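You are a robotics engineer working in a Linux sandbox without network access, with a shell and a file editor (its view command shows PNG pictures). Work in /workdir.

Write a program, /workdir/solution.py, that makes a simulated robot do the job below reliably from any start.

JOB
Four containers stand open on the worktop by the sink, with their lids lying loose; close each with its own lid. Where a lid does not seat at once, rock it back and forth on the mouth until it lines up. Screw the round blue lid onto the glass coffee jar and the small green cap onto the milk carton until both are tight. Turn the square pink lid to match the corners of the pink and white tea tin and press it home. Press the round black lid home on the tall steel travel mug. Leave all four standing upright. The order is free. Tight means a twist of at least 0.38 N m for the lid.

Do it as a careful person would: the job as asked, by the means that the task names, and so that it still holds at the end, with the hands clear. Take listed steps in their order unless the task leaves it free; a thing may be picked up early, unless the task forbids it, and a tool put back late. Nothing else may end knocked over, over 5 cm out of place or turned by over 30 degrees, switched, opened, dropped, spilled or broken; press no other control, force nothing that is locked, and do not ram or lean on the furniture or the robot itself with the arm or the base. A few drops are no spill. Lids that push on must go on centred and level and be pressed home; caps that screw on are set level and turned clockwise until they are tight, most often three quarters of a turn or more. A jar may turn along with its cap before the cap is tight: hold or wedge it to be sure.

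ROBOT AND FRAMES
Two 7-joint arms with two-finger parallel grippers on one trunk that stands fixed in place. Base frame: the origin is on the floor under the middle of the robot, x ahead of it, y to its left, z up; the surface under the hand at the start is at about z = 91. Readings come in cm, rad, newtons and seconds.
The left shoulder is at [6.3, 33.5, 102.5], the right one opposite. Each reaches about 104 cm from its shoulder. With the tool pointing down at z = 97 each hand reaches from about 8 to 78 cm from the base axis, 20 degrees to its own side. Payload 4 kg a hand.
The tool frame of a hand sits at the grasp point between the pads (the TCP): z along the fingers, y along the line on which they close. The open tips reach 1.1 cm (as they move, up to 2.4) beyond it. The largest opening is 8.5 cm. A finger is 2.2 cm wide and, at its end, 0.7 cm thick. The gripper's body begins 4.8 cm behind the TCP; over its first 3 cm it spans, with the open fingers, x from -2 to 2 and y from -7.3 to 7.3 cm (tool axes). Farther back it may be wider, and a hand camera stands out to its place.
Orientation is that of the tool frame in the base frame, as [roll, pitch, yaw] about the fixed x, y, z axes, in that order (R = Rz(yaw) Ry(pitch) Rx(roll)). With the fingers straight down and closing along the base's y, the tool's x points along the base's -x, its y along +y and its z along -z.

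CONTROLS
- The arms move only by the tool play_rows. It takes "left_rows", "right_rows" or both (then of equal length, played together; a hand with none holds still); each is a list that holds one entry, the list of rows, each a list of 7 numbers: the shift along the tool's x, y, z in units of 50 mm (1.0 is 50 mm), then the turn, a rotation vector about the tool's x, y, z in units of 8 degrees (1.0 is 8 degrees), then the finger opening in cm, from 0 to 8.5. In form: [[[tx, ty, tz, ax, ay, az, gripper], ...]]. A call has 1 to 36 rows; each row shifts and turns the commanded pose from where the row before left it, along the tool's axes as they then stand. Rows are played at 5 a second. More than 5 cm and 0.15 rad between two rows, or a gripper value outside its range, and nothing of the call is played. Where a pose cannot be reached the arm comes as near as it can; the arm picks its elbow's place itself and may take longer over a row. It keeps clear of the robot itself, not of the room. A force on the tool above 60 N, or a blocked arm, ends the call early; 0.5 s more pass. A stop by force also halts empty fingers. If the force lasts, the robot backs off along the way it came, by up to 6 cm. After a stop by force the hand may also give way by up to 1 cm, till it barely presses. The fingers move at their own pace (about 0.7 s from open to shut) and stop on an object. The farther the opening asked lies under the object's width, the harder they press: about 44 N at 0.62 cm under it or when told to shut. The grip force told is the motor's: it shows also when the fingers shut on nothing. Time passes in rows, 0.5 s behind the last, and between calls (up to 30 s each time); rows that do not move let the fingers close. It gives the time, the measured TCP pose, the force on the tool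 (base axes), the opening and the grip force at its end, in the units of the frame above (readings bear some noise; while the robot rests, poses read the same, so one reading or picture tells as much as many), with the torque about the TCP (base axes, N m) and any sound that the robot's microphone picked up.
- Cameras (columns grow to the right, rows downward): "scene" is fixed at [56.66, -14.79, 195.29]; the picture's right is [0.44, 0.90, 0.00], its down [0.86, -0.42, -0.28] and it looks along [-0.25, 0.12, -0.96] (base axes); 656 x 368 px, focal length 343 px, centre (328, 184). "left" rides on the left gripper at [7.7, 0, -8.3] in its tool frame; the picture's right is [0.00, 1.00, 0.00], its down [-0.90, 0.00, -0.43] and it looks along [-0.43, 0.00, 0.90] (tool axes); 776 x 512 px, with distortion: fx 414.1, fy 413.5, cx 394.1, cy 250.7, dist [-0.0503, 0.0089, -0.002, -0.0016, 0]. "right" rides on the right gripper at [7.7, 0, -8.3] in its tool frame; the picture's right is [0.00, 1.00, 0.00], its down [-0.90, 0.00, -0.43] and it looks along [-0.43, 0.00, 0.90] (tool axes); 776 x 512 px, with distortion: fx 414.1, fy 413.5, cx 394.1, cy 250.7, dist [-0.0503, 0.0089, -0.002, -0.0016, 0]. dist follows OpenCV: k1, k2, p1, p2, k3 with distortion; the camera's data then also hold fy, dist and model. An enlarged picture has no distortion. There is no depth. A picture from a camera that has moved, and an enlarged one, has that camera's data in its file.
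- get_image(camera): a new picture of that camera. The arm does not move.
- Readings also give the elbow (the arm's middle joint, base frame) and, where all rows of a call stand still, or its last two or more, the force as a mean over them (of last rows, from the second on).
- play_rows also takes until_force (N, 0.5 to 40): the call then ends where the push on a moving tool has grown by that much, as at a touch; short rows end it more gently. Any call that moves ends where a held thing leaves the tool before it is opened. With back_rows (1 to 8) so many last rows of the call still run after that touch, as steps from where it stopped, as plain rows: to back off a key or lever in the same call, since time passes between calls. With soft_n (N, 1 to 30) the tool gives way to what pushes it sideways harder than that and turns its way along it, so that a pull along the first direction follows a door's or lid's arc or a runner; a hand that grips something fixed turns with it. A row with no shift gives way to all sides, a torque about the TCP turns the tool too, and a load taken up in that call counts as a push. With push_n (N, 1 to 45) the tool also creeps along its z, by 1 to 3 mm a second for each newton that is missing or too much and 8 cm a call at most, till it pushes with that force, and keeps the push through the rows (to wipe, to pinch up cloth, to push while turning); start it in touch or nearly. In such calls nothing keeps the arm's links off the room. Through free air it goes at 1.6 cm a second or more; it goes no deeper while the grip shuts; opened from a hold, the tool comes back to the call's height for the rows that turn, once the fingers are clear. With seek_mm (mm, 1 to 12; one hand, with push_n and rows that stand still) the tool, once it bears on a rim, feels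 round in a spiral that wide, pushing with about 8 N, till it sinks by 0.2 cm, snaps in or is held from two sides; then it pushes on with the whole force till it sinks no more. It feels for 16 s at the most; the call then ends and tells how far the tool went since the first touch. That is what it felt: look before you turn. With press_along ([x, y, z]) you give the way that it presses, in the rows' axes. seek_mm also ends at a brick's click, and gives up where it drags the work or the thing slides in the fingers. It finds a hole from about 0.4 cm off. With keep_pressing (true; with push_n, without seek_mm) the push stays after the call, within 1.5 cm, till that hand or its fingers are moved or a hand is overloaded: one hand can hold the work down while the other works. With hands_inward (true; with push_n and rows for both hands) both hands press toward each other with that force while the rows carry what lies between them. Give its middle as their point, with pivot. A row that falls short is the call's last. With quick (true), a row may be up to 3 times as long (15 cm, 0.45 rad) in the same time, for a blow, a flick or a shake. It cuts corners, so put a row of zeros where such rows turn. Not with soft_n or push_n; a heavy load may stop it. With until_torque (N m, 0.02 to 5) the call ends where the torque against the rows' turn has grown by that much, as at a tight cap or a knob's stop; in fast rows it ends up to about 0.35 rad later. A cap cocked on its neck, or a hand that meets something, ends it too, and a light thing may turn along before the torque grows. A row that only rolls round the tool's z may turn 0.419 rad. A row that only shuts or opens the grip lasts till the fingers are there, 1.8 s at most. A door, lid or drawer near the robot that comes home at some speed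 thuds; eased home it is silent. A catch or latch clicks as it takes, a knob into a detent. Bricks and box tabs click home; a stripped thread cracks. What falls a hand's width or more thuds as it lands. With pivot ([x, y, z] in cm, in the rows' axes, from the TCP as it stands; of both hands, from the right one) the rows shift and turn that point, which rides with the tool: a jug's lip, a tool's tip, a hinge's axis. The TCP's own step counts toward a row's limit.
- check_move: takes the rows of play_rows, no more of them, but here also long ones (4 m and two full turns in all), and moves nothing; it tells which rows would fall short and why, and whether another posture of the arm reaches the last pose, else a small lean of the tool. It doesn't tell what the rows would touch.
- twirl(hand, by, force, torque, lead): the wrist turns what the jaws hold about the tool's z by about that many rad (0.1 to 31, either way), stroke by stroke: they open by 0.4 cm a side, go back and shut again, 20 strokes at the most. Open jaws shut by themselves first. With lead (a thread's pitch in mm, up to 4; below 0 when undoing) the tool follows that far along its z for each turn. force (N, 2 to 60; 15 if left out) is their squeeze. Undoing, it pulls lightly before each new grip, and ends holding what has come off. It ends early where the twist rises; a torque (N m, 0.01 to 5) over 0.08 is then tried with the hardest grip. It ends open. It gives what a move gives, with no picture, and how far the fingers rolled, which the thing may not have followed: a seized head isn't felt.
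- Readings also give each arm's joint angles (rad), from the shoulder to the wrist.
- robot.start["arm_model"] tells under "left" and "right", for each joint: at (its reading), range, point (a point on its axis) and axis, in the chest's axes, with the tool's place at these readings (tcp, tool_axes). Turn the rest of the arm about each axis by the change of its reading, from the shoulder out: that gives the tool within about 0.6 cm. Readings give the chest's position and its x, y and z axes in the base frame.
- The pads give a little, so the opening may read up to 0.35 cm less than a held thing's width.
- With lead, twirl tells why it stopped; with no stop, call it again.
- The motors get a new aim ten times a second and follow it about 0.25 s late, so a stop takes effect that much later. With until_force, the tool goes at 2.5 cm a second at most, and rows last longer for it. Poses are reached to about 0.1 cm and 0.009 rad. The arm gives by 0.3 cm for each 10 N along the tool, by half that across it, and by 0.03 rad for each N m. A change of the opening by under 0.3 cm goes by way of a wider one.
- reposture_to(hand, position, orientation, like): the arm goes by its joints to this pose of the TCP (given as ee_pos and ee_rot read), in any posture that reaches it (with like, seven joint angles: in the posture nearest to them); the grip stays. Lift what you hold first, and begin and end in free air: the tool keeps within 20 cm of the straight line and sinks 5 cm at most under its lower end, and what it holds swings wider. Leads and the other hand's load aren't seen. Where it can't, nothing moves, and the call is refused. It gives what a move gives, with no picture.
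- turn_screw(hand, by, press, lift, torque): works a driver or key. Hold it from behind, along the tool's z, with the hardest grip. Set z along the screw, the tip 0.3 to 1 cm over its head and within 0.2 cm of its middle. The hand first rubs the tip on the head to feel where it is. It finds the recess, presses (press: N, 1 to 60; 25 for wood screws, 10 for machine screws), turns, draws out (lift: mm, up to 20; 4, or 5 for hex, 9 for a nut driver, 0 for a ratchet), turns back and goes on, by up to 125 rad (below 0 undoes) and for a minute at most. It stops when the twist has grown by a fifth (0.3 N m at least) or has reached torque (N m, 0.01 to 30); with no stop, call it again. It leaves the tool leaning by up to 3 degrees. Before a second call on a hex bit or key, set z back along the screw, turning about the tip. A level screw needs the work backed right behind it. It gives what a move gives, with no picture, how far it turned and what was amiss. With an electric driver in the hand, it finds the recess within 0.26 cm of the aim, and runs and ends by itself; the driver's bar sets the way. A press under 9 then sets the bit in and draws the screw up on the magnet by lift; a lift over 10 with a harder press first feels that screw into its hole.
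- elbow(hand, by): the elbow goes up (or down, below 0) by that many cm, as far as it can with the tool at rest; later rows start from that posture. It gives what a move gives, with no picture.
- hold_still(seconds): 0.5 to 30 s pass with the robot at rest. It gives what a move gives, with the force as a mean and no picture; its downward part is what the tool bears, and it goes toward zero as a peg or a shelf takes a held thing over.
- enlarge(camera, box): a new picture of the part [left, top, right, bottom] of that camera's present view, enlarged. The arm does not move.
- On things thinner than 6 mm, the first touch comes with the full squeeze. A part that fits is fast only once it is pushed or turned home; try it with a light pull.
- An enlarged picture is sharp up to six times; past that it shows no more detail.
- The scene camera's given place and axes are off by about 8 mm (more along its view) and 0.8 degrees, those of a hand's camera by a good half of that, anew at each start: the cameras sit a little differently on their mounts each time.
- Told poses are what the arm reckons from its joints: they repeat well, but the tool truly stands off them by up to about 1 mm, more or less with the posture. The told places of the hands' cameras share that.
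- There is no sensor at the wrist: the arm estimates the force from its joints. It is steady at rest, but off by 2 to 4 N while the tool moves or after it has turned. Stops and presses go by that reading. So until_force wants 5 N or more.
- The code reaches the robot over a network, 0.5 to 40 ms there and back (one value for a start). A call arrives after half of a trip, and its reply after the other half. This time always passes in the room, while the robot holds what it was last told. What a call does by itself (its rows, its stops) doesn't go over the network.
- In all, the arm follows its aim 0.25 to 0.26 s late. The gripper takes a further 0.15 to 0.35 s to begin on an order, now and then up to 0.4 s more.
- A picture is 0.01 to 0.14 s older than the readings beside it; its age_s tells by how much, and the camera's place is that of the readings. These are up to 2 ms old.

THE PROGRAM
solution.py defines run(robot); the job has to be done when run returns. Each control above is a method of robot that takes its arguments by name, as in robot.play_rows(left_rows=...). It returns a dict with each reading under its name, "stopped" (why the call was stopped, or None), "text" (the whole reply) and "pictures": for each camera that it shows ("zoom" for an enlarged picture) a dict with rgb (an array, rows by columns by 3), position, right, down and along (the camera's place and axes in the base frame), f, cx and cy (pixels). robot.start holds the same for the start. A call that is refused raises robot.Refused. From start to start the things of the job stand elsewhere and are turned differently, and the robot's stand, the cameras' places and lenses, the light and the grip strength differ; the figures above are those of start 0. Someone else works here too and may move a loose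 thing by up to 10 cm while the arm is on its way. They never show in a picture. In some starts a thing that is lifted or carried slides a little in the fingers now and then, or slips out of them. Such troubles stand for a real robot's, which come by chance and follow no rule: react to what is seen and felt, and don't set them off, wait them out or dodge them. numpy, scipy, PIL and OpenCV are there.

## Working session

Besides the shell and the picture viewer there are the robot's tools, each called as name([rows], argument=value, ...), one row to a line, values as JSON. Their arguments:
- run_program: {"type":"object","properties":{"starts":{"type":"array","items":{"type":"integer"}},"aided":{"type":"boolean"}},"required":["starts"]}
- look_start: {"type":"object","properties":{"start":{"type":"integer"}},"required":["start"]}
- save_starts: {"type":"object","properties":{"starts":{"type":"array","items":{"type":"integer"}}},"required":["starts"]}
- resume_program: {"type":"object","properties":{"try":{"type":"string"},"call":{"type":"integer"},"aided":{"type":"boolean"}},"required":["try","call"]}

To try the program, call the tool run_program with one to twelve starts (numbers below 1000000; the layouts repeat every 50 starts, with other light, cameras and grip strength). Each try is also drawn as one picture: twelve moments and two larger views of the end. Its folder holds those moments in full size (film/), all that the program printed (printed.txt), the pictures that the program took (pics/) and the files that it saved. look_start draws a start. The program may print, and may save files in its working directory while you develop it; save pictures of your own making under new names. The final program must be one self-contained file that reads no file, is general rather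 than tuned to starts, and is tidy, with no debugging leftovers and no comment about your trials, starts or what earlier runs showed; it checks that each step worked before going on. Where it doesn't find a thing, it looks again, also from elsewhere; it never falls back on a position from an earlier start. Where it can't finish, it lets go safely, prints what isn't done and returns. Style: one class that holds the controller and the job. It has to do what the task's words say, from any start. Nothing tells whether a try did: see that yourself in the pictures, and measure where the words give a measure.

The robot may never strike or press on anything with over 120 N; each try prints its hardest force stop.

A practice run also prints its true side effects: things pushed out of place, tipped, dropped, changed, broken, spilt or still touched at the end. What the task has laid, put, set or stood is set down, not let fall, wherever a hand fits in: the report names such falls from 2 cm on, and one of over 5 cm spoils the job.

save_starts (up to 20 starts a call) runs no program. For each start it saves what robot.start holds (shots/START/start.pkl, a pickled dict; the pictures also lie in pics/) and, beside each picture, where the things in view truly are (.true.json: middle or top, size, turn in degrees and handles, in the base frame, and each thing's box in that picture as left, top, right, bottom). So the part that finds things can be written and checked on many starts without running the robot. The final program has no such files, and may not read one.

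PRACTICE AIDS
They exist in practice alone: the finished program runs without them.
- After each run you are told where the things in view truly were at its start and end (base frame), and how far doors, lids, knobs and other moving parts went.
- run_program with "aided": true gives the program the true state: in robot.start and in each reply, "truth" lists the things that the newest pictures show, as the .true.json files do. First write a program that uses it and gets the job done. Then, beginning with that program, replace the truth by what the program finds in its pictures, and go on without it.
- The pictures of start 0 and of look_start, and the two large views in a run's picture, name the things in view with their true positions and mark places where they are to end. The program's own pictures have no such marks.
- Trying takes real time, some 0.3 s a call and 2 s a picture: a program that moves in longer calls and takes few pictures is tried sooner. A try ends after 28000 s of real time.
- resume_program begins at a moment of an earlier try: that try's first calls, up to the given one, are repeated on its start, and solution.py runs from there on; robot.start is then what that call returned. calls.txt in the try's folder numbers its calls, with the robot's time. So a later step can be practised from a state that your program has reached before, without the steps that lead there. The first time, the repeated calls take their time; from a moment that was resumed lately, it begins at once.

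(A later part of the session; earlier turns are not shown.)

```bash
cd /workdir && cat src/c_see.py
```

```text
# ---------------------------------------------------------------- pictures

def worktop_colour(pictures):
    """The colour of the pale surfaces that fill most of these pictures."""
    pixels = np.concatenate([picture['rgb'][:320:4, ::4].reshape(-1, 3) for picture in pictures]).astype(np.float32)
    low, high = np.percentile(pixels.sum(1), [35, 80])
    return np.maximum(np.median(pixels[(pixels.sum(1) >= low) & (pixels.sum(1) <= high)], axis=0), 10)


def view_of(picture, position, axes, white):
    """A picture without distortion, scaled so that the worktop is about 1, with its camera's frame."""
    lens = np.array([[picture['f'], 0, picture['cx']], [0, picture.get('fy', picture['f']), picture['cy']], [0, 0, 1]])
    rgb = cv2.undistort(np.asarray(picture['rgb'], np.float32), lens, np.asarray(picture.get('dist', np.zeros(5))))
    rgb /= white
    rgb /= max(np.percentile(rgb[::4, ::4, 1], 70), 0.2)
    clear = np.pad(np.ones(np.subtract(rgb.shape[:2], 6), np.float32), 3)
    return SimpleNamespace(rgb=rgb, lens=lens, position=position, axes=axes, clear=clear)


def project(view, points):
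    local = (points - view.position) @ view.axes @ view.lens.T
    return local[..., :2] / np.maximum(local[..., 2:], 1e-3)


def cover(view, points):
    """Mark the part of a view that lies behind the hull of these points as not seen."""
    if ((points - view.position) @ view.axes[:, 2]).min() > 1:
        cv2.fillConvexPoly(view.clear, cv2.convexHull(project(view, points).astype(np.int32)), 0)


def finger_blocks(opening):
    """Corners of the blocks that hold the fingers and their links, in the tool's axes."""
    half, tip = opening / 2, tip_reach(opening)
    blocks = [choices([-1.2, 1.2], [half - 0.1, half + 0.9], [tip + 0.1, tip - 4]),
              choices([-1.0, 1.0], [half, half + 1.5], [tip - 0.5, tip - 4]),
              choices([-2.1, 2.1], [max(half - 1.5, 0), half + 3.3], [tip - 4, tip - 8])]
    return [block.T * [1, side, 1] for block in blocks for side in (1, -1)]


def tint(rgb, name):
    """How far a colour stands out from the worktop's in the named way; linear, so that edges stay in place."""
    return rgb @ np.array(TINTS[name], np.float32)


def coloured(rgb, name):
    """From 0 to 1, how surely each pixel has the named colour."""
    red, green, blue = np.moveaxis(rgb / (rgb.max(-1, keepdims=True) + 0.05), -1, 0)
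    excess = {'black': lambda: 0.4 * (0.75 - rgb.max(-1)) - 0.5 * np.maximum(green - red - 0.1, 0),
              'blue': lambda: np.minimum(blue - red - 0.15, blue - green),
              'green': lambda: green - np.maximum(red, blue) - 0.1,
              'pink': lambda: np.minimum(red - green - 0.08, blue - green + 0.08),
              'yellow': lambda: np.minimum(red, green) - blue - 0.35,
              'lime': lambda: np.minimum(green - blue - 0.08, 0.25 - 2 * abs(green - red - 0.12))}[name]()
    return np.clip(excess / 0.1, 0, 1)


def overhead(view, height, origin, shape):
    """A view as it maps onto a level grid at this height (rows along x), and where it is clear."""
    grid = np.c_[[0, CELL, 0], [CELL, 0, 0], np.r_[origin, height] - view.position]
    blur = 0.35 * CELL * view.lens[0, 0] / max(view.position[2] - height, 15)
    warp = dict(M=view.lens @ view.axes.T @ grid, dsize=shape[::-1], flags=cv2.INTER_LINEAR | cv2.WARP_INVERSE_MAP)
    rows, columns = np.indices(shape, np.float32)
    ahead = warp['M'][2, 0] * columns + warp['M'][2, 1] * rows + warp['M'][2, 2] > 5
    away = np.stack([grid[0, 2] + CELL * rows, grid[1, 2] + CELL * columns], -1)
    steep = np.linalg.norm(away, axis=-1) < -2.2 * grid[2, 2]
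    clear = cv2.erode(cv2.warpPerspective(view.clear, **warp), np.ones((3, 3))) * (ahead & steep)
    return cv2.warpPerspective(cv2.GaussianBlur(view.rgb, (0, 0), blur), **warp), clear, away


def find(views, name, foot_z, low, high, taken=()):
    """Search between two corners for a thing by its outlines and colour: its likeliest place and a score up to 1.

    Spots near the places `taken` by other things are left out.
    """
    origin, look = np.subtract(low, 6), LOOKS[name]
    shape = tuple(int(cells) for cells in (np.subtract(high, low) + 12) / CELL + 1)
    yaws = np.arange(0, PERIOD.get(name, 1), 6)
    scores = np.zeros((len(yaws), *shape))
    for colour, half_x, half_y, corner, far_z, near_z in look.outlines:
        field, seen = np.zeros((*shape, 2), np.float32), np.zeros(shape, np.float32)
        for view, (side, height) in itertools.product(views, [(1, far_z), (-1, near_z)]):
            rgb, clear, away = overhead(view, foot_z + height, origin, shape)
            image = cv2.GaussianBlur(tint(rgb, colour), (0, 0), 0.7)
            outward = -np.stack(np.gradient(image), -1)
            outward /= np.sqrt((outward ** 2).sum(-1, keepdims=True) + 0.03 ** 2)
            if colour == 'line':
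                across, along = outward[..., 0], outward[..., 1]
                field += np.stack([across ** 2 - along ** 2, 2 * across * along], -1) * clear[..., None] / 2
            else:
                field += outward * (clear * (side * (outward * away).sum(-1) > 0))[..., None]
            seen += clear / 2
        points, normals = (pair @ [1, 1j] for pair in outline(half_x, half_y, corner, 160))
        for score, turn in zip(scores, np.exp(1j * np.radians(yaws))):
            cells = np.round(points * turn / CELL) + 24 + 24j
            facing = (normals * turn) ** (2 if colour == 'line' else 1)
            kernels = np.zeros((49, 49, 3), np.float32)
            np.add.at(kernels, (cells.real.astype(int), cells.imag.astype(int)),
                      np.c_[facing.real, facing.imag, np.ones(160)] / 160)
            match = sum(cv2.filter2D(field[..., k], -1, kernels[..., k]) for k in (0, 1))
            score += match / np.maximum(cv2.filter2D(seen, -1, kernels[..., 2]), min(0.7 * len(views), 1.2))
    colour, radius, height = look.patch
    maps = [overhead(view, foot_z + height, origin, shape) for view in views]
    size = (2 * int(radius / CELL) + 1,) * 2
    share = (cv2.blur(sum(coloured(rgb, colour) * clear for rgb, clear, _ in maps), size)
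             / (cv2.blur(sum(clear for _, clear, _ in maps), size) + 0.01))
    scores *= np.clip(share / 0.35, 0, 1) / len(look.outlines)
    spots = np.moveaxis(np.indices(shape), 0, -1) * CELL + origin
    scores *= ((spots >= low) & (spots <= high)).all(-1)
    for place, distance in taken:
        scores *= np.linalg.norm(spots - place[:2], axis=-1) > distance
    best = np.unravel_index(scores.argmax(), scores.shape)
    return np.r_[spots[best[1:]], foot_z, yaws[best[0]]], scores[best]


def find_corner(views):
    """The x of the worktop's back edge and the y of its left edge."""
    origin, shape = np.array([20.0, -30.0]), (340, 340)
    steps, seen = np.zeros((2, *shape)), np.zeros(shape)
    for view in views:
        rgb, clear, _ = overhead(view, TABLE_Z, origin, shape)
        slope = np.array(np.gradient(cv2.GaussianBlur(tint(rgb, 'black'), (0, 0), 0.7)))
        along = np.array([cv2.blur(slope[0], (25, 1)), cv2.blur(slope[1], (1, 25))])
        steps += np.minimum([abs(along[0]) / 0.02, along[1] / 0.05], 1) * clear
        seen += clear
    back = steps[0].sum(1) / (seen.sum(1) + 100)
    left = steps[1].sum(0) / (seen.sum(0) + 100)
    return origin + CELL * np.array([180 + back[180:].argmax(), 160 + left[160:].argmax()])


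def sample(image, pixels):
    return map_coordinates(image, [pixels[..., 1], pixels[..., 0]], order=1, mode='nearest')


def leftward(view, points, tangents):
    """Unit steps in the picture to the left of these edges."""
    along = project(view, points + 0.01 * tangents) - project(view, points)
    return along[:, ::-1] * [1, -1] / (np.linalg.norm(along, axis=1, keepdims=True) + 1e-9)


def best_shift(view, field, points, tangents, shifts):
    """The shift that lays most of these edges on steps of `field`, with its higher side on their left."""
    left, pixels = 2 * leftward(view, points, tangents), project(view, points + shifts[:, None])
    soft = cv2.GaussianBlur(field, (0, 0), 1.5)
    steps = np.tanh((sample(soft, pixels + left) - sample(soft, pixels - left)) / 0.25)
    return shifts[(steps * sample(view.clear, pixels)).sum(1).argmax()]


def fit_edges(view, field, edges, position, axes, give, reaches):
    """Move a rigid model until its edges lie on those of the picture.

    `edges(position, axes)` gives points and tangents in the model's frame; `field` is higher on the
    left of a tangent. `give` is how far each of the six freedoms is likely to be off.
    Gives the new position and axes, and the share of the edges that was found.
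    """
    def frame(change):
        return position + change[:3], Rotation.from_rotvec(change[3:], degrees=True).as_matrix() @ axes

    def pixels(change, points):
        origin, turn = frame(change)
        return project(view, origin + points @ turn.T)

    change = np.zeros(6)
    for reach in reaches:
        origin, turn = frame(change)
        points, tangents = edges(origin, turn)
        start, left = pixels(change, points), leftward(view, origin + points @ turn.T, tangents @ turn.T)
        along = left[:, ::-1] * [-1, 1]
        steps = np.arange(-reach - 3, reach + 3.01, 0.125)
        lines = start[:, None] + left[:, None] * steps[:, None]
        profiles = np.mean([sample(field, lines + aside * along[:, None]) for aside in (-1.5, 0, 1.5)], 0)
        slopes = 8 * gaussian_filter1d(profiles, 8, order=1, axis=1)
        peaks = (slopes >= np.roll(slopes, 1, 1)) & (slopes >= np.roll(slopes, -1, 1)) & (abs(steps) <= reach)
        merit = peaks * slopes * np.exp(-0.7 * (steps / reach) ** 2)
        found = start + left * steps[merit.argmax(1), None]
        seen = sample(view.clear, found) > 0.99
        weight = np.clip(merit.max(1) / 0.03 - 0.2, 0, 1) * seen

        def misses(change):
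            return ((pixels(change, points) - found) * left).sum(1)

        def residuals(change):
            miss = misses(change)
            return np.r_[weight * miss / np.sqrt(1 + (miss / (0.3 * reach)) ** 2), change / give]

        change = least_squares(residuals, change, x_scale=give, max_nfev=25).x
    return *frame(change), np.sum((weight > 0.2) & (abs(misses(change)) < 1.3)) / max(seen.sum(), 0.6 * len(seen))


def ring(half, corner, height, count):
    """Points round a level rounded square, and their counterclockwise tangents."""
    points, normals = outline(half, half, corner, count)
    return np.c_[points, np.full(count, height)], np.c_[-normals[:, 1], normals[:, 0], np.zeros(count)]


def silhouette(view, lid, position, axes):
    """Points and tangents, in a lid's own frame, along the outline that it shows in a view."""
    points = np.vstack([ring(*edge, 96)[0] for edge in PROFILES[lid]])
    pixels = project(view, position + points @ axes.T).astype(np.float32)
    hull = cv2.convexHull(pixels, clockwise=True, returnPoints=False)[:, 0]
    hull = np.r_[hull, hull[0]]
    along = np.r_[0, np.cumsum(np.linalg.norm(np.diff(pixels[hull], axis=0), axis=1))]
    part, index = np.modf(np.interp((np.arange(140) + 0.5) * along[-1] / 140, along, np.arange(len(hull))))
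    tangents = np.diff(points[hull], axis=0)[index.astype(int)]
    return points[hull[index.astype(int)]] + part[:, None] * tangents, tangents


def rim_edges(container):
    """Points and tangents round a container's mouth, in its own frame."""
    rings = [(ring(*edge, 80), sign) for *edge, sign in RIMS[container][1]]
    return np.vstack([edge[0] for edge, _ in rings]), np.vstack([edge[1] * sign for edge, sign in rings])


def fit_place(view, name, place, give_z=0.001):
    """Measure a lid or a mouth that is within 1 cm of a place: its exact place, and the share of its edges found."""
    def edges(position, axes):
        if name in RIMS:
            return rim_edges(name)
        points, tangents = silhouette(view, name, position, axes)
        if name == 'green' and abs(place[2] - TABLE_Z - BULK['carton'][3]) < 1:
            flange, along = rim_edges('carton')
            return np.vstack([points, flange - [0, 0, position[2] - TABLE_Z]]), np.vstack([tangents, along])
        return points, tangents

    field, fits = tint(view.rgb, RIMS[name][0] if name in RIMS else name), []
    shifts = choices(np.arange(-1, 1.01, 0.08), np.arange(-1, 1.01, 0.08), [0]).T
    square = PERIOD.get(name) == 90
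    for yaw in place[3] + np.array([0, -7, 7] if square else [0]):
        axes = level_axes(yaw)
        points, tangents = edges(place[:3], axes)
        start = place[:3] + best_shift(view, field, place[:3] + points @ axes.T, tangents @ axes.T, shifts)
        give = np.array([1, 1, give_z, 0.01, 0.01, 10 if square else 0.01])
        position, axes, share = fit_edges(view, field, edges, start, axes, give, (4, 3, 2))
        fits.append((np.r_[position, np.degrees(np.arctan2(axes[1, 0], axes[0, 0]))], share))
    return max(fits, key=lambda fit: fit[1])


def fit_held(view, lid, foot, axes):
    """Measure a lid between the fingers, from a view in the tool's frame: its foot, its axes and the share found."""
    def edges(position, turn):
        return silhouette(view, lid, position, turn)

    field, (points, tangents) = tint(view.rgb, lid), edges(foot, axes)
    shifts = choices(np.arange(-1, 1.01, 0.05), [0], np.arange(-1, 1.01, 0.05)).T
    foot = foot + best_shift(view, field, foot + points @ axes.T, tangents @ axes.T, shifts)
    return fit_edges(view, field, edges, foot, axes, np.array([0.3, 0.1, 0.3, 0.1, 0.5, 0.5]), (5, 3, 2))


def pad_edges(opening):
    """Points and tangents on the edges of both finger pads, dark on the left as the hand's camera sees them."""
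    inner, tip = opening / 2, tip_reach(opening)
    lines = [((-1.1, inner, tip - 0.5), (-1.1, inner, tip - 3.5), 14), ((0.7, inner, tip), (-0.7, inner, tip), 8),
             ((0.9, inner + 0.6, tip - 0.07), (0.9, inner + 0.15, tip - 0.07), 4),
             ((1.1, inner + 0.156, tip - 3.5), (1.1, inner + 0.156, tip - 0.5), 8),
             ((1.1, inner + 0.673, tip - 1.4), (1.1, inner + 0.673, tip - 3.5), 8),
             ((1.1, inner + 0.6, tip - 3.75), (1.1, inner + 0.25, tip - 3.75), 3)]
    points = np.vstack([np.linspace(*line) for line in lines])
    tangents = np.vstack([np.tile(np.subtract(end, start), (count, 1)) for start, end, count in lines])
    return np.vstack([points, points * [1, -1, 1]]), np.vstack([tangents, tangents * [-1, 1, -1]])


def fit_mount(pictures, opening):
    """The true place and axes of a hand's camera in the tool frame, from how it sees the open fingers."""
    told, axes = np.array([7.7, 0, -8.3]), np.array([[0, -0.9028, -0.43], [1, 0, 0], [0, -0.43, 0.9028]])
    views = [view_of(picture, np.zeros(3), axes, worktop_colour(pictures)) for picture in pictures]
    field = np.mean([tint(view.rgb, 'black') for view in views], 0)
    points, tangents = pad_edges(opening)
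    points = points - told
    shift = best_shift(views[0], -0.2 * np.log(0.1 - field), points, tangents, choices(*[np.arange(-1.7, 1.71, 0.1)] * 3).T)
    shift, turn, share = fit_edges(views[0], field, lambda *_: (points, tangents), shift, np.eye(3),
                                   np.full(6, 5.0), (5, 3, 2, 2))
    return told - turn.T @ shift, turn.T @ axes, share
```

```bash
cd /workdir && cat src/d_move.py src/e_plan.py src/f_look.py
```

```text
class LidCloser:
    """The controller of both arms and the job that they do. A step that goes wrong raises RuntimeError."""

    def __init__(self, robot):
        self.robot, self.now = robot, robot.start
        self.arms = {hand: SimpleNamespace(chest=np.array(self.now['chest position']),
                                           **{key: np.array(value) for key, value in model.items()})
                     for hand, model in self.now['arm_model'].items() if hand in SIDES}
        self.heading = {hand: -180 * side * np.sign(self.joints(hand)[6]) for hand, side in SIDES.items()}
        self.opening = dict.fromkeys(SIDES, WIDE)
        self.way_back = {}
        self.mounts, self.whites, self.places, self.corner = {}, {}, {}, None
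        self.load, self.snapped = None, False
        self.seated, self.closed, self.turned = set(), set(), {}

    # ------------------------------------------------------------ moving

    def pose(self, hand):
        axes = Rotation.from_euler('xyz', self.now[hand + '_ee_rot']).as_matrix()
        return pose_of(self.now[hand + '_ee_pos'], axes, self.heading[hand])

    def joints(self, hand):
        return np.array(self.now[hand + '_joint angles'])

    def width(self, hand):
        return self.now[hand + '_gripper_width']

    def rows(self, hand, poses):
        """The rows that lead a hand from where it is through these poses."""
        path = np.vstack([self.pose(hand), poses])
        axes = tool_axes(path)
        shifts = np.einsum('nij,ni->nj', axes[:-1], np.diff(path[:, :3], axis=0))
        turns = Rotation.from_matrix(axes[:-1].transpose(0, 2, 1) @ axes[1:]).as_rotvec(degrees=True)
        return np.c_[shifts / 5, turns / 8, np.full(len(shifts), self.opening[hand])]

    def play(self, hand, poses, **options):
        """Lead a hand through poses, one a row. Tells whether a touch or twist that was asked for ended it."""
        rows = self.rows(hand, poses)
        if 'push_n' in options:
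            options['press_along'] = (-tool_axes(self.pose(hand))[2]).tolist()
        for part in np.array_split(np.arange(len(rows)), 1 + (len(rows) - 1) // 36):
            self.now = self.robot.play_rows(**{hand + '_rows': [rows[part].tolist()]}, **options)
            self.heading[hand] = poses[part, 3].mean()
            self.snapped |= 'snap' in self.now['text'].partition('heard')[2]
            why = self.now['stopped']
            if why and 'asked' in why:
                return True
            if why or 'out of reach' in self.now['text']:
                raise RuntimeError(why or f'a pose is out of reach of the {hand} hand')
        return False

    def move(self, hand, goal, pace=1.0, **options):
        start = self.pose(hand)
        change = goal - start
        rows = max(np.linalg.norm(change[:3]) / 4.6, np.linalg.norm(change[3:]) / 7.5) / pace
        return self.play(hand, start + np.outer(eased(rows), change), **options)

    def feel_to(self, hand, goal):
        """Go slowly to a pose; nothing is to be touched on the way."""
        if self.move(hand, goal, until_force=12):
            raise RuntimeError(f'the {hand} hand touched something on its way')

    def settle(self, hand, goal):
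        """Go slowly and exactly to a pose."""
        self.feel_to(hand, goal)
        for _ in range(3):
            miss = goal - self.pose(hand)
            off = abs(miss) > [0.04, 0.04, 0.08, 0.6, 0.6, 0.6]
            if not off.any():
                break
            if np.linalg.norm(miss[:3]) > 1:
                raise RuntimeError(f'the {hand} hand falls short of its aim')
            self.play(hand, self.pose(hand)[None] + 0.6 * miss * off)

    def stay(self, hand, rows, **options):
        self.play(hand, np.tile(self.pose(hand), (rows, 1)), **options)

    def swing(self, hand, centre, by, pace=1.0, **options):
        """Turn a hand clockwise about the upright line through `centre`."""
        parts = eased(abs(by) / 7.5 / pace)
        return self.play(hand, swung(np.tile(self.pose(hand), (len(parts), 1)), centre, by * parts), **options)

    def fingers(self, hand, opening):
        if opening != self.opening[hand]:
            self.opening[hand] = opening
            self.stay(hand, 2)

    def grip(self, hand, name, width):
        """Shut the fingers on a thing of this width."""
        self.fingers(hand, width - 1.2)
        if abs(self.width(hand) - width) > 0.45:
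            self.fingers(hand, WIDE)
            raise RuntimeError(f'the fingers have no proper hold of the {TITLES[name]}')

    def approach(self, hand, pose):
        """Come down to a pose from above, and note the way back."""
        self.move(hand, aloft(pose), pace=0.7 if self.load else 1.0)
        if pose[2] < TRAVEL_Z:
            self.glance(hand)
            self.feel_to(hand, pose)
        self.way_back[hand] = pose

    def withdraw(self, hand):
        """Take an empty hand back the way it came, and park it."""
        if hand in self.way_back:
            self.move(hand, self.way_back.pop(hand), pace=0.4)
        if self.pose(hand)[2] < TRAVEL_Z - 1:
            self.move(hand, aloft(self.pose(hand)), pace=0.6)
        self.opening[hand] = WIDE
        if abs(self.pose(hand) - PARKED[hand]).max() > 1:
            self.move(hand, PARKED[hand])
        if abs(self.joints(hand) - PARKED_JOINTS).max() > 0.4:
            angles = Rotation.from_matrix(tool_axes(PARKED[hand])).as_euler('xyz')
            with contextlib.suppress(self.robot.Refused):
                self.now = self.robot.reposture_to(hand=hand, position=PARKED[hand][:3].tolist(),
                                                   orientation=angles.tolist(), like=PARKED_JOINTS)

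    def twist(self, hand, centre):
        """What the resting hand feels of a twist about the upright line through `centre`, in N m."""
        self.now = self.robot.hold_still(seconds=0.6)
        lever = (self.pose(hand)[:3] - centre[:3]) / 100
        return self.now[hand + '_wrist_torque'][2] + np.cross(lever, self.now[hand + '_force'])[2]

    # ------------------------------------------------------------ planning

    def boxes(self, names):
        """The named things as boxes."""
        boxes = []
        for name in names:
            x, y, z, yaw = self.places[name]
            half_x, half_y, corner, height = BULK[name]
            boxes.append((x, y, yaw, half_x, half_y, corner, z, z + height))
            if name == 'soap':
                boxes.append((x - 3.7, y, 0, 3.8, 0.8, 0.5, z + 17, z + 20))
        return boxes

    def fixtures(self):
        """The two walls, the tap and the robot's own posts, as boxes."""
        back, left = self.corner
        return [(back + 49, 0, 0, 50, 200, 0, 0, 300), (0, left + 105, 0, 200, 50, 0, 0, 300),
                (back - 13, left - 93, 0, 14, 6, 2, 0, 135), (-6, 0, 0, 4, 4, 4, 0, 200),
                (6, 33, 0, 7, 7, 7, 0, 108), (6, -33, 0, 7, 7, 7, 0, 108)]

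    def arm_balls(self, hand, joints=None, opening=WIDE):
        """A whole arm as balls, where it is now or at the given joint readings."""
        joints = self.joints(hand) if joints is None else joints
        tcp, axes, points, _ = arm_frames(self.arms[hand], joints[None])
        return np.concatenate([carried(np.vstack(hand_balls(opening)), tcp, axes), link_balls(points)], 1)[0]

    def rehearse(self, hand, stages, start=None):
        """Follow many variants of a motion on the arm model.

        Gives the cost of each (infinite where it is out of reach or touches something) and the joint
        readings at the end of each stage. `start` is a stack of poses with their joint readings.
        """
        arm, count = self.arms[hand], max(len(np.atleast_2d(leg.pose)) for leg in stages)
        pose, joints = start or (self.pose(hand), self.joints(hand))
        pose, joints = pose + np.zeros((count, 6)), joints + np.zeros((count, 7))
        other = self.arm_balls(OTHER[hand])
        room, slack, travel, ends = np.full(count, 9.0), np.ones(count), np.zeros(count), []
        live = np.arange(count)
        for leg in stages:
            goal = leg.pose + np.zeros((count, 6))
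            pads, body = hand_balls(leg.opening)
            near = self.boxes(name for name in self.places if name in leg.near)
            far = self.boxes(name for name in self.places if name not in leg.near) + self.fixtures()
            low = min(pose[:, 2].min(), goal[:, 2].min()) < TRAVEL_Z
            steps = 1 + int((abs(goal - pose)[live] / ([2.5 if low else 5] * 3 + [12] * 3)).max(initial=0))
            for part in np.arange(1, steps + 1) / steps:
                if not len(live):
                    break
                change = (goal - pose)[live] * part
                now = pose[live] + change if leg.about is None else swung(pose[live], leg.about, -change[:, 3])
                axes = tool_axes(now)
                moved, miss, points = follow(arm, joints[live], now[:, :3], axes)
                travel[live] += np.linalg.norm(moved - joints[live], axis=1)
                joints[live] = moved
                tips = carried(pads, now[:, :3], axes)
                rest = np.concatenate([carried(body, now[:, :3], axes), link_balls(points)], 1)
                if leg.load:
                    foot = shifted(now, (leg.load[1] + np.zeros((count, 3)))[live]) * [1, 1, 1, 1, 0, 0]
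                    load = carried(lid_balls(leg.load[0]), foot[:, :3], tool_axes(foot) * [1, -1, -1])
                    tips = np.concatenate([tips, load], 1)
                whole = np.concatenate([tips, rest], 1)
                room[live] = np.min([room[live], box_gap(whole, far), ball_gap(whole, other) - 0.5,
                                     2 * ((rest[..., 2] - rest[..., 3]).min(1) - TABLE_Z - 0.3)], 0)
                free = np.minimum(moved - arm.range[:, 0] - [0, 0, 0, 0.2, 0, 0, 0], arm.range[:, 1] - moved)
                slack[live] = np.minimum(slack[live], free.min(1))
                live = live[(miss < 0.3) & (room[live] > 0.3) & (slack[live] > 0.03) & (box_gap(rest, near) > 0)]
            pose = goal
            ends.append(joints.copy())
        cost = np.full(count, np.inf)
        cost[live] = 5 * np.exp(-room[live] / 1.2) + 3 * np.exp(-slack[live] / 0.15) + 0.05 * travel[live]
        return cost, ends

    def plan_set(self, lid, hands):
        """Ways to pick a lid up and set it on its container, the best first."""
        place, ways = self.places[lid], []
        headings = place[3] % 90 + np.arange(-270, 181, 90) if lid == 'pink' else np.arange(-180, 181, 15)
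        lean, heading = choices([0, 12, 22, 32, 42, 52], headings)
        grip = posed(place, heading, lean, grip_point(lid, lean))
        before, opening = short_of(grip), loose(lid)
        for hand in hands:
            cost, ends = self.rehearse(hand, [
                stage(aloft(before), WIDE), stage(before, WIDE), stage(grip, opening, [lid]),
                stage(aloft(grip), opening, [lid])])
            best = [min(np.flatnonzero(lean == value), key=cost.__getitem__) for value in np.unique(lean)]
            best = np.array([index for index in best if np.isfinite(cost[index])])
            if len(best):
                for way in self.plan_put(hand, lid, grip_point(lid, lean[best]), aloft(grip[best]), ends[-1][best]):
                    index = best[way.index]
                    ways.append(SimpleNamespace(hand=hand, heading=heading[index], lean=lean[index], put=way,
                                                cost=way.cost + cost[index] + (lean[index] / 40) ** 2))
        return sorted(ways, key=lambda way: way.cost)

    def plan_put(self, hand, lid, feet, poses, joints):
        """Ways to bring a lid onto its container, from several poses that hold it by the tool points `feet`."""
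        container = CONTAINER_OF[lid]
        mouth, opening = self.mouth(container), loose(lid)
        headings = mouth[3] % 90 + np.arange(-270, 181, 90) if lid == 'pink' else np.arange(-150, 151, 15)
        index, heading, distance, swing = choices(range(len(poses)), headings, [20, 25, 31],
                                                  [100, 40] if lid in ('blue', 'green') else [0])
        index = index.astype(int)
        lean, load, near = poses[index, 4], (lid, feet[index]), [lid, container]
        look = posed(mouth, heading, lean, sight_point(distance))
        hover = raised(posed(mouth, heading, lean, feet[index]), 1.0)
        seat = raised(hover, -1.0 - HOME[lid])
        turned = swung(seat, mouth, swing)
        cost, _ = self.rehearse(hand, [
            stage(aloft(look), opening, [lid], load), stage(look, opening, [lid], load),
            stage(hover, opening, near, load), stage(seat, opening, near, load),
            stage(turned, opening, near, about=mouth), stage(seat, opening, near, about=mouth),
            stage(aloft(seat), opening, near)], (poses[index], joints[index]))
        cost += 0.06 * (distance - 20) - 0.006 * swing + np.where(look[:, 2] > hover[:, 2] + 1, 0, np.inf)
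        return [SimpleNamespace(index=index[i], heading=heading[i], distance=distance[i], swing=swing[i],
                                cost=cost[i]) for i in np.argsort(cost) if np.isfinite(cost[i])]

    def hold_poses(self, container, side, skew, lean, height, wedge):
        """The pose that keeps a container from turning, and the one from which the hand slides there.

        The hand comes from the direction `side`. It grips the container, or it is a `wedge`: its shut
        fingers, at `skew` to that direction, stand in the way of the carton's corner.
        """
        place = self.places[container]
        side = side + (place[3] if container == 'carton' else 0)
        ahead = np.exp(1j * np.radians(side))
        short = 2.9 if container == 'carton' else np.maximum(0.072 * (73 - abs(lean)), 0)
        spot = place[0] + 1j * place[1] - ahead * np.where(wedge, 4.3 + 3.4j, short)
        offset = np.multiply.outer(wedge, [0, 0, tip_reach(0) - 0.8])
        return [posed([at.real, at.imag, TABLE_Z + height], side + skew, lean, offset) for at in (spot, spot - 3 * ahead)]

    def plan_tighten(self, lid):
        """Ways to hold a container with one hand so that the other can turn its lid, the best first."""
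        container, ways = CONTAINER_OF[lid], []
        if container == 'jar':
            sides = np.arange(-140, 141, 10)
            kinds = [np.c_[choices(sides, [0], [56, 64, 73, 80, 87], [7, 10], [0]),
                           choices(sides, [180, -180], [-56, -68], [10], [0])]]
        else:
            yaw = self.places[container][3]
            sides = yaw % 180 - yaw + np.array([-180, 0])
            kinds = [np.c_[choices(sides, [0], [62, 75, 88], [7.5, 10, 13, 16], [0]),
                           choices(sides, [180, -180], [-48, -60, -75], [10, 13, 16], [0])],
                     choices(np.r_[sides - 90, sides[1] + 90], np.arange(-30, 76, 15), [45, 60, 75, 88], [12, 16.5], [1])]
        for hand in SIDES:
            turns = self.plan_turn(OTHER[hand], lid)
            swept, turn_cost = np.array([turn.swept for turn in turns]), np.array([turn.cost for turn in turns])
            for kind in kinds if turns else ():
                side, skew, lean, height, wedge = kind
                hold, before = self.hold_poses(container, *kind)
                opening, near = 0.4 if wedge[0] else WIDE, [container, lid]
                cost, ends = self.rehearse(hand, [stage(aloft(before), opening), stage(before, opening, near),
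                                                  stage(hold, opening, near)])
                cost += 0.03 * height + 1.0 * (lean < 0) + 2.0 * wedge + 0.1 * np.maximum(73 - abs(lean), 0) * (lid == 'blue')
                for i in np.argsort(cost)[:min(60, np.isfinite(cost).sum())]:
                    room = ball_gap(swept, self.arm_balls(hand, ends[-1][i], opening)) - 0.5
                    total = cost[i] + turn_cost + np.where(room > 0.5, 5 * np.exp(-room / 1.2), np.inf)
                    if np.isfinite(total.min()):
                        ways.append(SimpleNamespace(hand=hand, hold=kind[:, i], opening=opening, cost=total.min(),
                                                    turn=turns[total.argmin()], room=room[total.argmin()]))
        return sorted(ways, key=lambda way: way.cost)

    def plan_turn(self, hand, lid):
        """Ways to grip a lid that sits on its container and swing it clockwise, the best first."""
        place, opening, near = self.places[lid], loose(lid), [lid, CONTAINER_OF[lid]]
        lean, middle, swing = choices([0, 15, 28, 40, 52, 64, 76], np.arange(-135, 136, 15), [120, 75, 40])
        grip = posed(place, middle + swing / 2, lean, grip_point(lid, lean))
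        before = short_of(grip)
        cost, ends = self.rehearse(hand, [
            stage(aloft(before), WIDE), stage(before, WIDE), stage(grip, opening, near),
            *[stage(swung(grip, place, swing * part), opening, near, about=place) for part in (0.25, 0.5, 0.75, 1)]])
        cost += (lean / 55) ** 2 + 60 / swing
        swept = []
        for joints in ends:
            tcp, axes, points, _ = arm_frames(self.arms[hand], joints)
            swept += [carried(np.vstack(hand_balls(opening)), tcp, axes), link_balls(points)]
        swept = np.concatenate(swept, 1)
        return [SimpleNamespace(heading=grip[i, 3], lean=lean[i], swing=swing[i], cost=cost[i], swept=swept[i])
                for i in np.argsort(cost) if np.isfinite(cost[i])]

    def mouth(self, container):
        return self.places[container] + [0, 0, BULK[container][3], 0]

    # ------------------------------------------------------------ looking

    def shoot(self, hand):
        """A picture by a resting hand's camera, with that hand's pose and opening."""
        self.now = self.robot.hold_still(seconds=0.5)
        return self.robot.get_image(camera=hand)['pictures'][hand], self.pose(hand), self.width(hand)
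```

```bash
cd /workdir && cat src/g_job.py dev.py lg.sh; cat solution.py
```

```text
    # ------------------------------------------------------------ the job

    def take(self, hand, lid, heading, lean):
        """Grip a lid by its rim, wherever it lies."""
        def grip_pose():
            place = self.places[lid]
            square = wrapped(place[3] - heading, PERIOD[lid]) if lid in PERIOD else 0
            return posed(place, heading + square, lean, grip_point(lid, lean))

        self.approach(hand, short_of(grip_pose()))
        self.locate(self.look(hand), lid)
        self.fingers(hand, loose(lid))
        self.settle(hand, raised(grip_pose(), BULK[lid][3]))
        self.settle(hand, grip_pose())
        self.grip(hand, lid, 2 * BULK[lid][0])

    def pick(self, lid):
        """Pick a lid up, in a grip that suits its container."""
        ways = self.plan_set(lid, SIDES)
        if not ways:
            raise RuntimeError('no hand can bring it to its container')
        hand = ways[0].hand
        self.take(hand, lid, ways[0].heading, ways[0].lean)
        pose, place = self.pose(hand), self.places.pop(lid)
        axes = tool_axes(pose)
        self.load = SimpleNamespace(hand=hand, lid=lid, origin=np.r_[place[:3], pose[3]], axes=axes.T @ level_axes(pose[3]),
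                                    foot=(place[:3] - pose[:3]) @ axes * [1, 0, 1])
        del self.way_back[hand]
        self.move(hand, aloft(pose), pace=0.6)

    def holding_at(self, place):
        """The pose that holds the load level at a place."""
        axes = level_axes(place[3]) @ self.load.axes.T
        return pose_of(place[:3] - axes @ self.load.foot, axes, place[3])

    def depth(self):
        """How far the held lid's foot is under the rim of its container."""
        foot = shifted(self.pose(self.load.hand), self.load.foot)
        return self.mouth(CONTAINER_OF[self.load.lid])[2] - foot[2]

    def put(self):
        """Set the held lid on its container, centred and level, and let go of it."""
        hand, lid = self.load.hand, self.load.lid
        container = CONTAINER_OF[lid]
        ways = self.plan_put(hand, lid, self.load.foot[None], self.pose(hand)[None], self.joints(hand)[None])
        if not ways:
            raise RuntimeError(f'the {hand} hand cannot reach the {TITLES[container]}')
        way = ways[0]
        self.approach(hand, posed(self.mouth(container), way.heading, self.pose(hand)[4], sight_point(way.distance)))
        del self.way_back[hand]
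        view = self.look(hand)
        self.locate_load(view)
        self.locate(view, container)
        mouth = self.mouth(container)
        mouth[3] = way.heading + (wrapped(mouth[3] - way.heading, PERIOD[lid]) if lid in PERIOD else 0)
        self.feel_to(hand, raised(self.holding_at(mouth), 1.0))
        self.locate_load(self.look(hand))
        self.settle(hand, raised(self.holding_at(mouth), 0.4))
        self.move(hand, raised(self.holding_at(mouth), -SEATED[lid]), pace=0.04, until_force=6)
        self.stay(hand, 5, push_n=PUSH[lid])
        self.locate_load(self.look(hand))
        if self.depth() < SEATED[lid] - 0.2:
            raise RuntimeError('it does not seat')
        if lid in TIGHT:
            self.swing(hand, mouth, way.swing, pace=0.7, push_n=PUSH[lid], until_torque=0.7)
            self.turned[lid] = mouth[3] - self.pose(hand)[3]
        self.places[lid] = mouth - [0, 0, self.depth(), 0]
        self.load = None
        self.seated.add(lid)
        self.fingers(hand, loose(lid))
        if lid not in TIGHT:
            self.press(hand, lid)
        self.move(hand, aloft(self.pose(hand)))
        self.fingers(hand, WIDE)
        self.locate(self.look(hand), lid)
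        self.withdraw(hand)

    def press(self, hand, lid):
        """Press a seated lid home with the shut fingertips."""
        pose = self.pose(hand)
        top = self.places[lid] + [0, 0, MIDDLE_HEIGHT[lid], 0]
        touch = posed(top, pose[3], pose[4], point_under_tips(0.5, pose[4], 0))
        self.move(hand, np.r_[pose[:2], touch[2] + 1.5, pose[3:]], pace=0.4)
        self.fingers(hand, 0.5)
        self.move(hand, raised(touch, 0.5), until_force=8)
        self.stay(hand, 10, push_n=35)
        self.move(hand, raised(self.pose(hand), 5), pace=0.4)
        self.closed.add(lid)

    def tighten(self, lid):
        """Hold a container with one hand and screw its lid tight with the other."""
        container = CONTAINER_OF[lid]
        ways = self.plan_tighten(lid)
        if not ways:
            raise RuntimeError(f'there is no room to hold the {TITLES[container]}')
        way = ways[0]
        holder, hand = way.hand, OTHER[way.hand]
        hold, before = self.hold_poses(container, *way.hold)
        self.fingers(holder, way.opening)
        self.approach(holder, before)
        self.settle(holder, hold)
        if way.opening == WIDE:
            self.grip(holder, container, 7.7 if container == 'jar' else 6.0)
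        self.take(hand, lid, way.turn.heading, way.turn.lean)
        self.screw(hand, lid, way.turn.swing)
        self.withdraw(hand)
        self.fingers(holder, way.opening)
        self.withdraw(holder)

    def screw(self, hand, lid, swing):
        """Turn a gripped lid stroke by stroke, until it has borne the twist that makes it tight."""
        centre, start = self.places[lid], self.pose(hand)
        while True:
            stiff = self.swing(hand, centre, swing, pace=0.6, push_n=PUSH[lid], until_torque=TIGHT[lid] + 0.25)
            self.turned[lid] += start[3] - self.pose(hand)[3]
            if stiff:
                self.swing(hand, centre, 10, pace=0.3)
            twist = self.twist(hand, centre)
            self.fingers(hand, loose(lid))
            twist -= self.twist(hand, centre)
            print('twist', twist, self.turned[lid])
            back = start[3] - self.pose(hand)[3]
            parts = eased(back / 7.5)
            self.play(hand, swung(np.tile(start, (len(parts), 1)), centre, back * (1 - parts)))
            if twist > TIGHT[lid] or self.turned[lid] > 400 or (stiff and back < 20):
                self.closed.add(lid)
                return
            self.grip(hand, lid, 2 * BULK[lid][0])

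    def run(self):
        for hand, side in SIDES.items():
            self.move(hand, np.array([32, 36 * side, 122, 0.55 * self.heading[hand], 0, 0]))
            self.withdraw(hand)
        for lid in CONTAINER_OF:
            self.survey()
            self.pick(lid)
            self.put()
            if lid in TIGHT:
                self.tighten(lid)


def run(robot):
    LidCloser(robot).run()
"""Development wrapper: logs every call, keeps pictures with the truth."""
import sys,pickle,time,traceback,inspect
from core import *
from lib import things as _things
np.set_printoptions(precision=2,suppress=True,linewidth=200)
def things(truth):
    T=_things(truth)
    for t in truth:
        if t['name']=='washing-up liquid': T['soap']=t
        if t['name']=='water bottle': T['bottle']=t
    return T
def where(): return '/'.join(f.function for f in inspect.stack(0)[::-1] if f.filename.endswith('core.py') and f.function not in('run','play','stay'))
class Spy:
    def __init__(s,r):
        s.r=r; s.start=r.start; s.T=things(r.start.get('truth',[])); s.n=0; s.fresh=set(s.T); s.hand='left'
    def __getattr__(s,name):
        f=getattr(s.r,name)
        if name=='Refused': return f
        def g(**k):
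            L=f(**k); s.n+=1
            T=things(L.get('truth') or []); ch=''
            for n,t in T.items():
                o=s.T.get(n)
                if not o or np.abs(np.subtract(o['centre'],t['centre'])).max()>.05 or abs(o['yaw']-t['yaw'])>0.5 or o['tilt']!=t['tilt']: ch+=f" {n}{t['centre']}y{t['yaw']:.0f}t{t['tilt']}z{t['foot_top_z'][0]}"
            s.T.update(T); s.fresh=set(T)
            if name=='play_rows': s.hand='left' if 'left_rows' in k else 'right'
            s.hand=h=k.get('hand',s.hand)
            if name=='reposture_to': print('JOINTS',L[h+'_joint angles'])
            if h+'_ee_pos' in L:
                ex=[l[:110].replace('the commanded pose is now the measured one','') for l in L['text'].split('\n') if not l.startswith(('left_','right_','chest','time','truth','left joints','right joints','head pan'))]
                p=pose_of(L[h+'_ee_pos'],Rotation.from_euler('xyz',L[h+'_ee_rot']).as_matrix(),0)
                print(s.n,L['time'],where(),h[0],p,'F',L[h+'_force'],'T',L[h+'_wrist_torque'],'w',L[h+'_gripper_width'],ch,ex or '')
            else: print(s.n,name,where(),ch)
            return L
        return g
def place_of(n,t): return np.array([*t['centre'][:2],91. if t['foot_top_z'][0]<91.06 else (sum(t['foot_top_z'])+t['centre'][2])/3-BULK[n][3]/2,t['yaw']])
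class Logged(LidCloser):
    def __init__(s,robot):
        sys.stdout=open('log.txt','w',buffering=1); s.file=open('shots.pkl','wb'); super().__init__(Spy(robot))
    def shoot(s,hand):
        shot=super().shoot(hand)
        pickle.dump(dict(n=s.robot.n,cam=hand,tag=where(),shot=shot,T=dict(s.robot.T),fresh=s.robot.fresh,load=s.load and dict(vars(s.load)),places={k:v.copy() for k,v in s.places.items()},now={k:v for k,v in s.now.items() if k.startswith(('left','right'))}),s.file); s.file.flush()
        return shot
    def plan_tighten(s,lid):
        w=super().plan_tighten(lid)
        if w: print('PLAN',w[0].hand,w[0].hold,w[0].turn.heading,w[0].turn.lean,w[0].turn.swing,w[0].cost)
        return w
    def go(s):
        t=time.time()
        try: s.run()
        except Exception: traceback.print_exc(file=sys.stdout); print('EXC',sys.exc_info()[1],file=sys.__stdout__)
        print('END closed',s.closed,'real',round(time.time()-t),'robot',s.now['time'])
class Aided(Logged):
    def survey(s):
        if not s.places:
            for h in SIDES:
                for p in LOOKOUTS[h]: s.move(h,p); s.shoot(h)
                s.withdraw(h)
        s.places={n:place_of(n,t) for n,t in s.robot.T.items()}
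        if s.corner is None: s.corner=s.places['black'][:2]+[52,11]
    def look(s,h): return s.shoot(h)
    def glance(s,h): s.shoot(h)
    def locate(s,view,n):
        p=place_of(n,s.robot.T[n])
        if np.linalg.norm((p-s.places[n])[:2])>1: print('MOVED',n,p,s.places[n])
        s.places[n]=p
    def locate_load(s,view):
        p=s.pose(s.load.hand); f=(place_of(s.load.lid,s.robot.T[s.load.lid])[:3]-p[:3])@tool_axes(p)
        print('LOAD',f,s.load.foot)
        if np.linalg.norm(f-s.load.foot)>.07: s.load.foot=f
#!/bin/bash
# lg.sh run pattern before after [exclude]
f=$(ls -d /workdir/runs/*$1 | tail -1)/log.txt; n=$(grep -n "$2" $f | tail -1 | cut -d: -f1); a=$((n-$3)); [ $a -lt 1 ] && a=1
sed -n "$a,$((n+$4))p" $f | grep -v "shoot\|^  \|^Trace\|JOINTS${5:+\|$5}" | sed 's/tighten\///; s/close\///; s/feel_to\/move//; s/  */ /g; s/\[ /[/g; s/, /,/g; s/the torque grew by the amount asked/TORQUE/' | cut -c1-${W:-250}
import sys
sys.path.insert(0,'/workdir')
import dev
def run(robot): dev.Aided(robot).go()
```

```bash
cd /workdir && cat tmp/sl.py; echo ------; cat tmp/fine.py; echo ------; cat tmp/plantest.py; echo -----; cat tmp/planrand.py; ls tmp; grep -n "def things" -A22 lib.py
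```

```text
import sys,pickle,time,glob,os
sys.path.insert(0,'/workdir')
from core import *
from dev import place_of
np.set_printoptions(precision=2,suppress=True,linewidth=200)
def load(d):
    f=open(d+'/shots.pkl','rb'); S=[]
    while 1:
        try: S.append(pickle.load(f))
        except Exception: return S
def calib(S):
    M={};W={}
    for h in SIDES:
        P=[s['shot'] for s in S if s['cam']==h][:3]
        M[h]=fit_mount([p[0] for p in P],np.mean([p[2] for p in P])); W[h]=worktop_colour([p[0] for p in P])
    return M,W
def mk(s,M,W):
    pic,p,w=s['shot']; R=tool_axes(p); m=M[s['cam']]; v=view_of(pic,p[:3]+R@m[0],R@m[1],W[s['cam']]); v.pose=p
    for b in finger_blocks(w): cover(v,p[:3]+b@R.T)
    return v
def plane(v,o,eu,ev,ur,vr,s=20,grid=1,gam=.6):
    u=np.arange(ur[0],ur[1],1/s); w=np.arange(vr[1],vr[0],-1/s)
    m=project(v,np.array(o)+u[None,:,None]*np.array(eu)+w[:,None,None]*np.array(ev)).astype(np.float32)
    im=cv2.remap(v.rgb[...,::-1].copy(),m[...,0],m[...,1],cv2.INTER_CUBIC); return (255*np.clip(im/1.3,0,1)**gam).astype(np.uint8)
def bgr(v): return np.ascontiguousarray((255*np.clip(v.rgb[...,::-1]/1.3,0,1)**.7).astype(np.uint8))
def tile(ims,cols,name='/workdir/tmp/a.png'):
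    H=max(i.shape[0] for i in ims);W=max(i.shape[1] for i in ims); rows=-(-len(ims)//cols); o=np.zeros((rows*H,cols*W,3),np.uint8)
    for k,i in enumerate(ims): o[k//cols*H:k//cols*H+i.shape[0],k%cols*W:k%cols*W+i.shape[1]]=i
    cv2.imwrite(name,o)
def small(im,f=.5): return cv2.resize(im,None,fx=f,fy=f,interpolation=cv2.INTER_AREA)
------
import sys; sys.path.insert(0,'/workdir/tmp')
from sl import *
from collections import defaultdict
R=defaultdict(list); ims=defaultdict(list)
def draw(v,P,txt):
    px=project(v,P); c=px.mean(0); r=abs(px-c).max()*1.25; k=150/r
    im=cv2.warpAffine(bgr(v),np.array([[k,0,150-k*c[0]],[0,k,150-k*c[1]]]),(300,300),flags=cv2.INTER_CUBIC)
    for q in (px[::2]-c)*k+150: cv2.circle(im,tuple(np.round(q*8).astype(int)),6,(0,255,255),-1,cv2.LINE_AA,3)
    cv2.putText(im,txt,(2,12),0,.42,(0,0,255),1); return im
for d in sorted(sum([glob.glob('runs/'+a+'*') for a in sys.argv[1].split(',')],[])):
    S=load(d); M,W=calib(S); seen=set(); order=iter(CONTAINER_OF); last=None
    for k,s in enumerate(S):
        if not s['places']: continue
        v=mk(s,M,W); T={n:place_of(n,t) for n,t in s['T'].items()}; L=s['load']; pic,p,w=s['shot']; A=tool_axes(p)
        if L:
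            m=M[s['cam']]; u=view_of(pic,m[0],m[1],W[s['cam']]); l=L['lid']
            f,ax,sh=fit_held(u,l,L['foot'],L['axes']); e=level_axes(p[3]).T@(p[:3]+A@f-T[l][:3]); rv=Rotation.from_matrix(L['axes'].T@ax).as_rotvec(degrees=True)
            R['held '+l].append((d[-3:],s['n'],np.r_[e,rv[1:],sh])); ims['held'].append(draw(u,f+silhouette(u,l,f,ax)[0]@ax.T,f"{d[-3:]} {s['n']} {e} {sh:.2f}"))
            cover(v,p[:3]+(f+silhouette(u,l,f,ax)[0]@ax.T)@A.T)
        for n in TITLES:
            if n not in s['fresh'] or (L and n==L['lid']): continue
            top=T[n][:3]+[0,0,BULK[n][3]]; px=project(v,top); dist=np.linalg.norm(top-v.position)
            if abs(px[0]-390)>70 or not 40<px[1]<400 or dist>33 or sample(v.clear,px[None])[0]<1: continue
            if n in RIMS and any(np.linalg.norm((T[l]-T[n])[:2])<2 for l in CONTAINER_OF): continue
            q,sh=fit_place(v,n,T[n]+[.4,-.3,0,4],0.001 if n in RIMS or 'z' not in sys.argv else 1); e=level_axes(p[3]).T@(q-T[n])[:3]
            key=n+(' on' if T[n][2]>92 else ''); R[key].append((d[-3:],s['n'],np.r_[e,0,wrapped(q[3]-T[n][3],90)*(PERIOD.get(n)==90),sh]))
            P=rim_edges(n)[0] if n in RIMS else silhouette(v,n,q[:3],level_axes(q[3]))[0]
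            ims['rim' if n in RIMS else 'lid'].append(draw(v,q[:3]+P@level_axes(q[3]).T,f"{d[-3:]} {s['n']} {e} {sh:.2f}"))
for k,r in sorted(R.items()):
    E=np.array([x[2] for x in r]); print(f'{k:12}',len(r),'mean',E.mean(0),'sd',E.std(0),'max',abs(E[:,:5]).max(0),'minshare %.2f'%E[:,5].min())
    if 'v' in sys.argv:
        for x in r: print('    ',*x)
for k,i in ims.items(): tile(i[:30],6,f'/workdir/tmp/{k}.png')
------
import sys,pickle,time,glob
src=''.join(open(f'/workdir/src/{n}.py').read() for n in('a_head','b_arm','d_move','e_plan'))
exec(src)
st=pickle.load(open('/workdir/shots/0/start.pkl','rb'))
L=pickle.load(open('/workdir/tmp/layouts.pkl','rb'))
SO={0:(67.8,-29.2),1:(77.8,-24.9),2:(81.5,-25),3:(77.8,-25.8),6:(72.8,-32.5),8:(77.8,-33.3),10:(80.2,-25),19:(81.8,-20),4:(72.8,-25),13:(77.8,-28)}
class T(LidCloser):
    def __init__(s):
        s.arms={h:SimpleNamespace(chest=np.array(st['chest position']),**{k:np.array(v) for k,v in st['arm_model'][h].items()}) for h in SIDES}
        s.q={}
        for h,sd in SIDES.items():
            q=np.array(st[h+'_joint angles'])[None]; p0=np.r_[st[h+'_ee_pos'],-180*sd*np.sign(q[0,6]),0,0]
            for u in np.linspace(0,1,40):
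                p=(p0+(PARKED[h]-p0)*u)[None]; q,m,_=follow(s.arms[h],q,p[:,:3],tool_axes(p))
            s.q[h]=np.array(PARKED_JOINTS)
    def pose(s,h): return PARKED[h]
    def joints(s,h): return s.q[h]
def layout(i):
    P={k:np.array([*L[i][k]['centre'][:2],91,L[i][k].get('yaw',0)]) for k in BULK if k in L[i]}
    x,y=P['pink'][:2]
    for k,d in(('blue',14),('green',28),('black',44)): P[k]=np.array([x-2,y+d,91,0])
    so=SO.get(i) or np.add(L[i]['washing-up liquid pump']['centre'][:2],(1.1,0))
    P['soap']=np.array([*so,91,0.]); P['bottle']=P['soap']+[4.2,20,0,0]
    return P,(x+50,y+55)
def f(w,*ks): return ' '.join(f'{getattr(w,k):.0f}' for k in ks)
def test(t,tag):
    o=[]; t0=time.time()
    for lid,c in CONTAINER_OF.items():
        w=t.plan_set(lid,SIDES) if 'set' in sys.argv else 0
        if w!=0: o.append(f"{lid[:3]} {w[0].hand[0]} {f(w[0],'lean','heading')}>{f(w[0].put,'heading','distance')} c{w[0].cost:.1f}" if w else lid+' NONE')
        t.places[lid]=t.mouth(c)-[0,0,HOME[lid],0]
        if lid in('blue','green'):
            w=t.plan_tighten(lid)
            o.append(f"HOLD {w[0].hand[0]} {w[0].hold.astype(int).tolist()} T {f(w[0].turn,'lean','heading','swing')} r{w[0].room:.1f} c{w[0].cost:.1f}" if w else 'HOLD NONE')
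    print(tag,' | '.join(o),f'{time.time()-t0:.0f}s',flush=True)
if __name__=='__main__':
    t=T(); print(t.q)
    for i in range(20):
        t.places,t.corner=layout(i); test(t,i)
-----
import sys; sys.path.insert(0,'/workdir/tmp')
from plantest import *
t=T(); rng=np.random.default_rng(1)
for k in range(120):
    P,t.corner=layout(k%20)
    while 1:
        Q={n:p.copy() for n,p in P.items()}
        for n in CONTAINER_OF.values(): Q[n]+=[*rng.uniform(-7,7,2),0,rng.uniform(0,360)]
        ok=all(np.linalg.norm((Q[a]-Q[b])[:2])>(12 if b in CONTAINER_OF.values() else 9.8 if b!='green' else 8) for a in CONTAINER_OF.values() for b in Q if a!=b)
        ok&=all(t.corner[1]-62<Q[a][1]<t.corner[1]-5 and Q[a][0]<t.corner[0]-12 for a in CONTAINER_OF.values())
        if ok: break
    t.places=Q; test(t,str(k)+' '+' '.join(f"{n[0]}{Q[n][0]:.0f},{Q[n][1]:.0f}" for n in [*CONTAINER_OF.values(),'soap']))
a.png
b.png
ba.py
det.py
f1.py
f2.py
f3.py
f4.py
fine.py
held.png
lay.py
layouts.pkl
lid.png
lk.py
plandiag.py
planrand.py
planrand.txt
plantest.py
prof.py
rim.png
sc0.png
sc1.png
seelib.py
sl.py
surv.pkl
surv.py
49:def things(truth):
50-    out={}
51-    if isinstance(truth,dict): truth=truth.get('things',truth)
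52-    for t in truth:
53-        n=t['name']; sz=t.get('size')
54-        if n=='lid':
55-            k={(8.2,1.8):'pink',(6.6,2.6):'blue',(8.2,3.0):'black',(2.7,1.1):'green'}.get((sz[0],sz[2]))
56-        else: k={'coffee jar':'jar','tea tin':'tin','long life milk carton':'carton','travel mug':'mug'}.get(n)
57-        if k: out[k]=t
58-    return out
59-def tip(w): return 1.1+np.sqrt(5.715**2-(w/2-0.54)**2)-4.35
60-def camof(d,h):
61-    p,R=d.pose(h)
62-    return p+R@[7.7,0,-8.3], R@np.array([[0,1,0],[-0.9025,0,-0.4307],[-0.4307,0,0.9025]]).T
63-def zoom(d,h,X,half,tag=''):
64-    c,C=camof(d,h); v=C.T@(np.array(X)-c); u=394+414*v[0]/v[2]; w=251+414*v[1]/v[2]; r=half*414/v[2]
65-    return d.pic(h,tag,box=[int(max(0,u-1.5*r)),int(max(0,w-r)),int(min(776,u+1.5*r)),int(min(512,w+r))])
66-def tr(r,*names):
67-    for t in r['truth']:
68-        if any(n in t['name'] for n in names): print('     ',t)
69-SZ={'pink':(8.2,1.8),'blue':(6.6,2.6),'black':(8.2,3.0),'green':(2.7,1.1)}
70-def st(d,*names):
71-    T=things(d.last['truth'])
```

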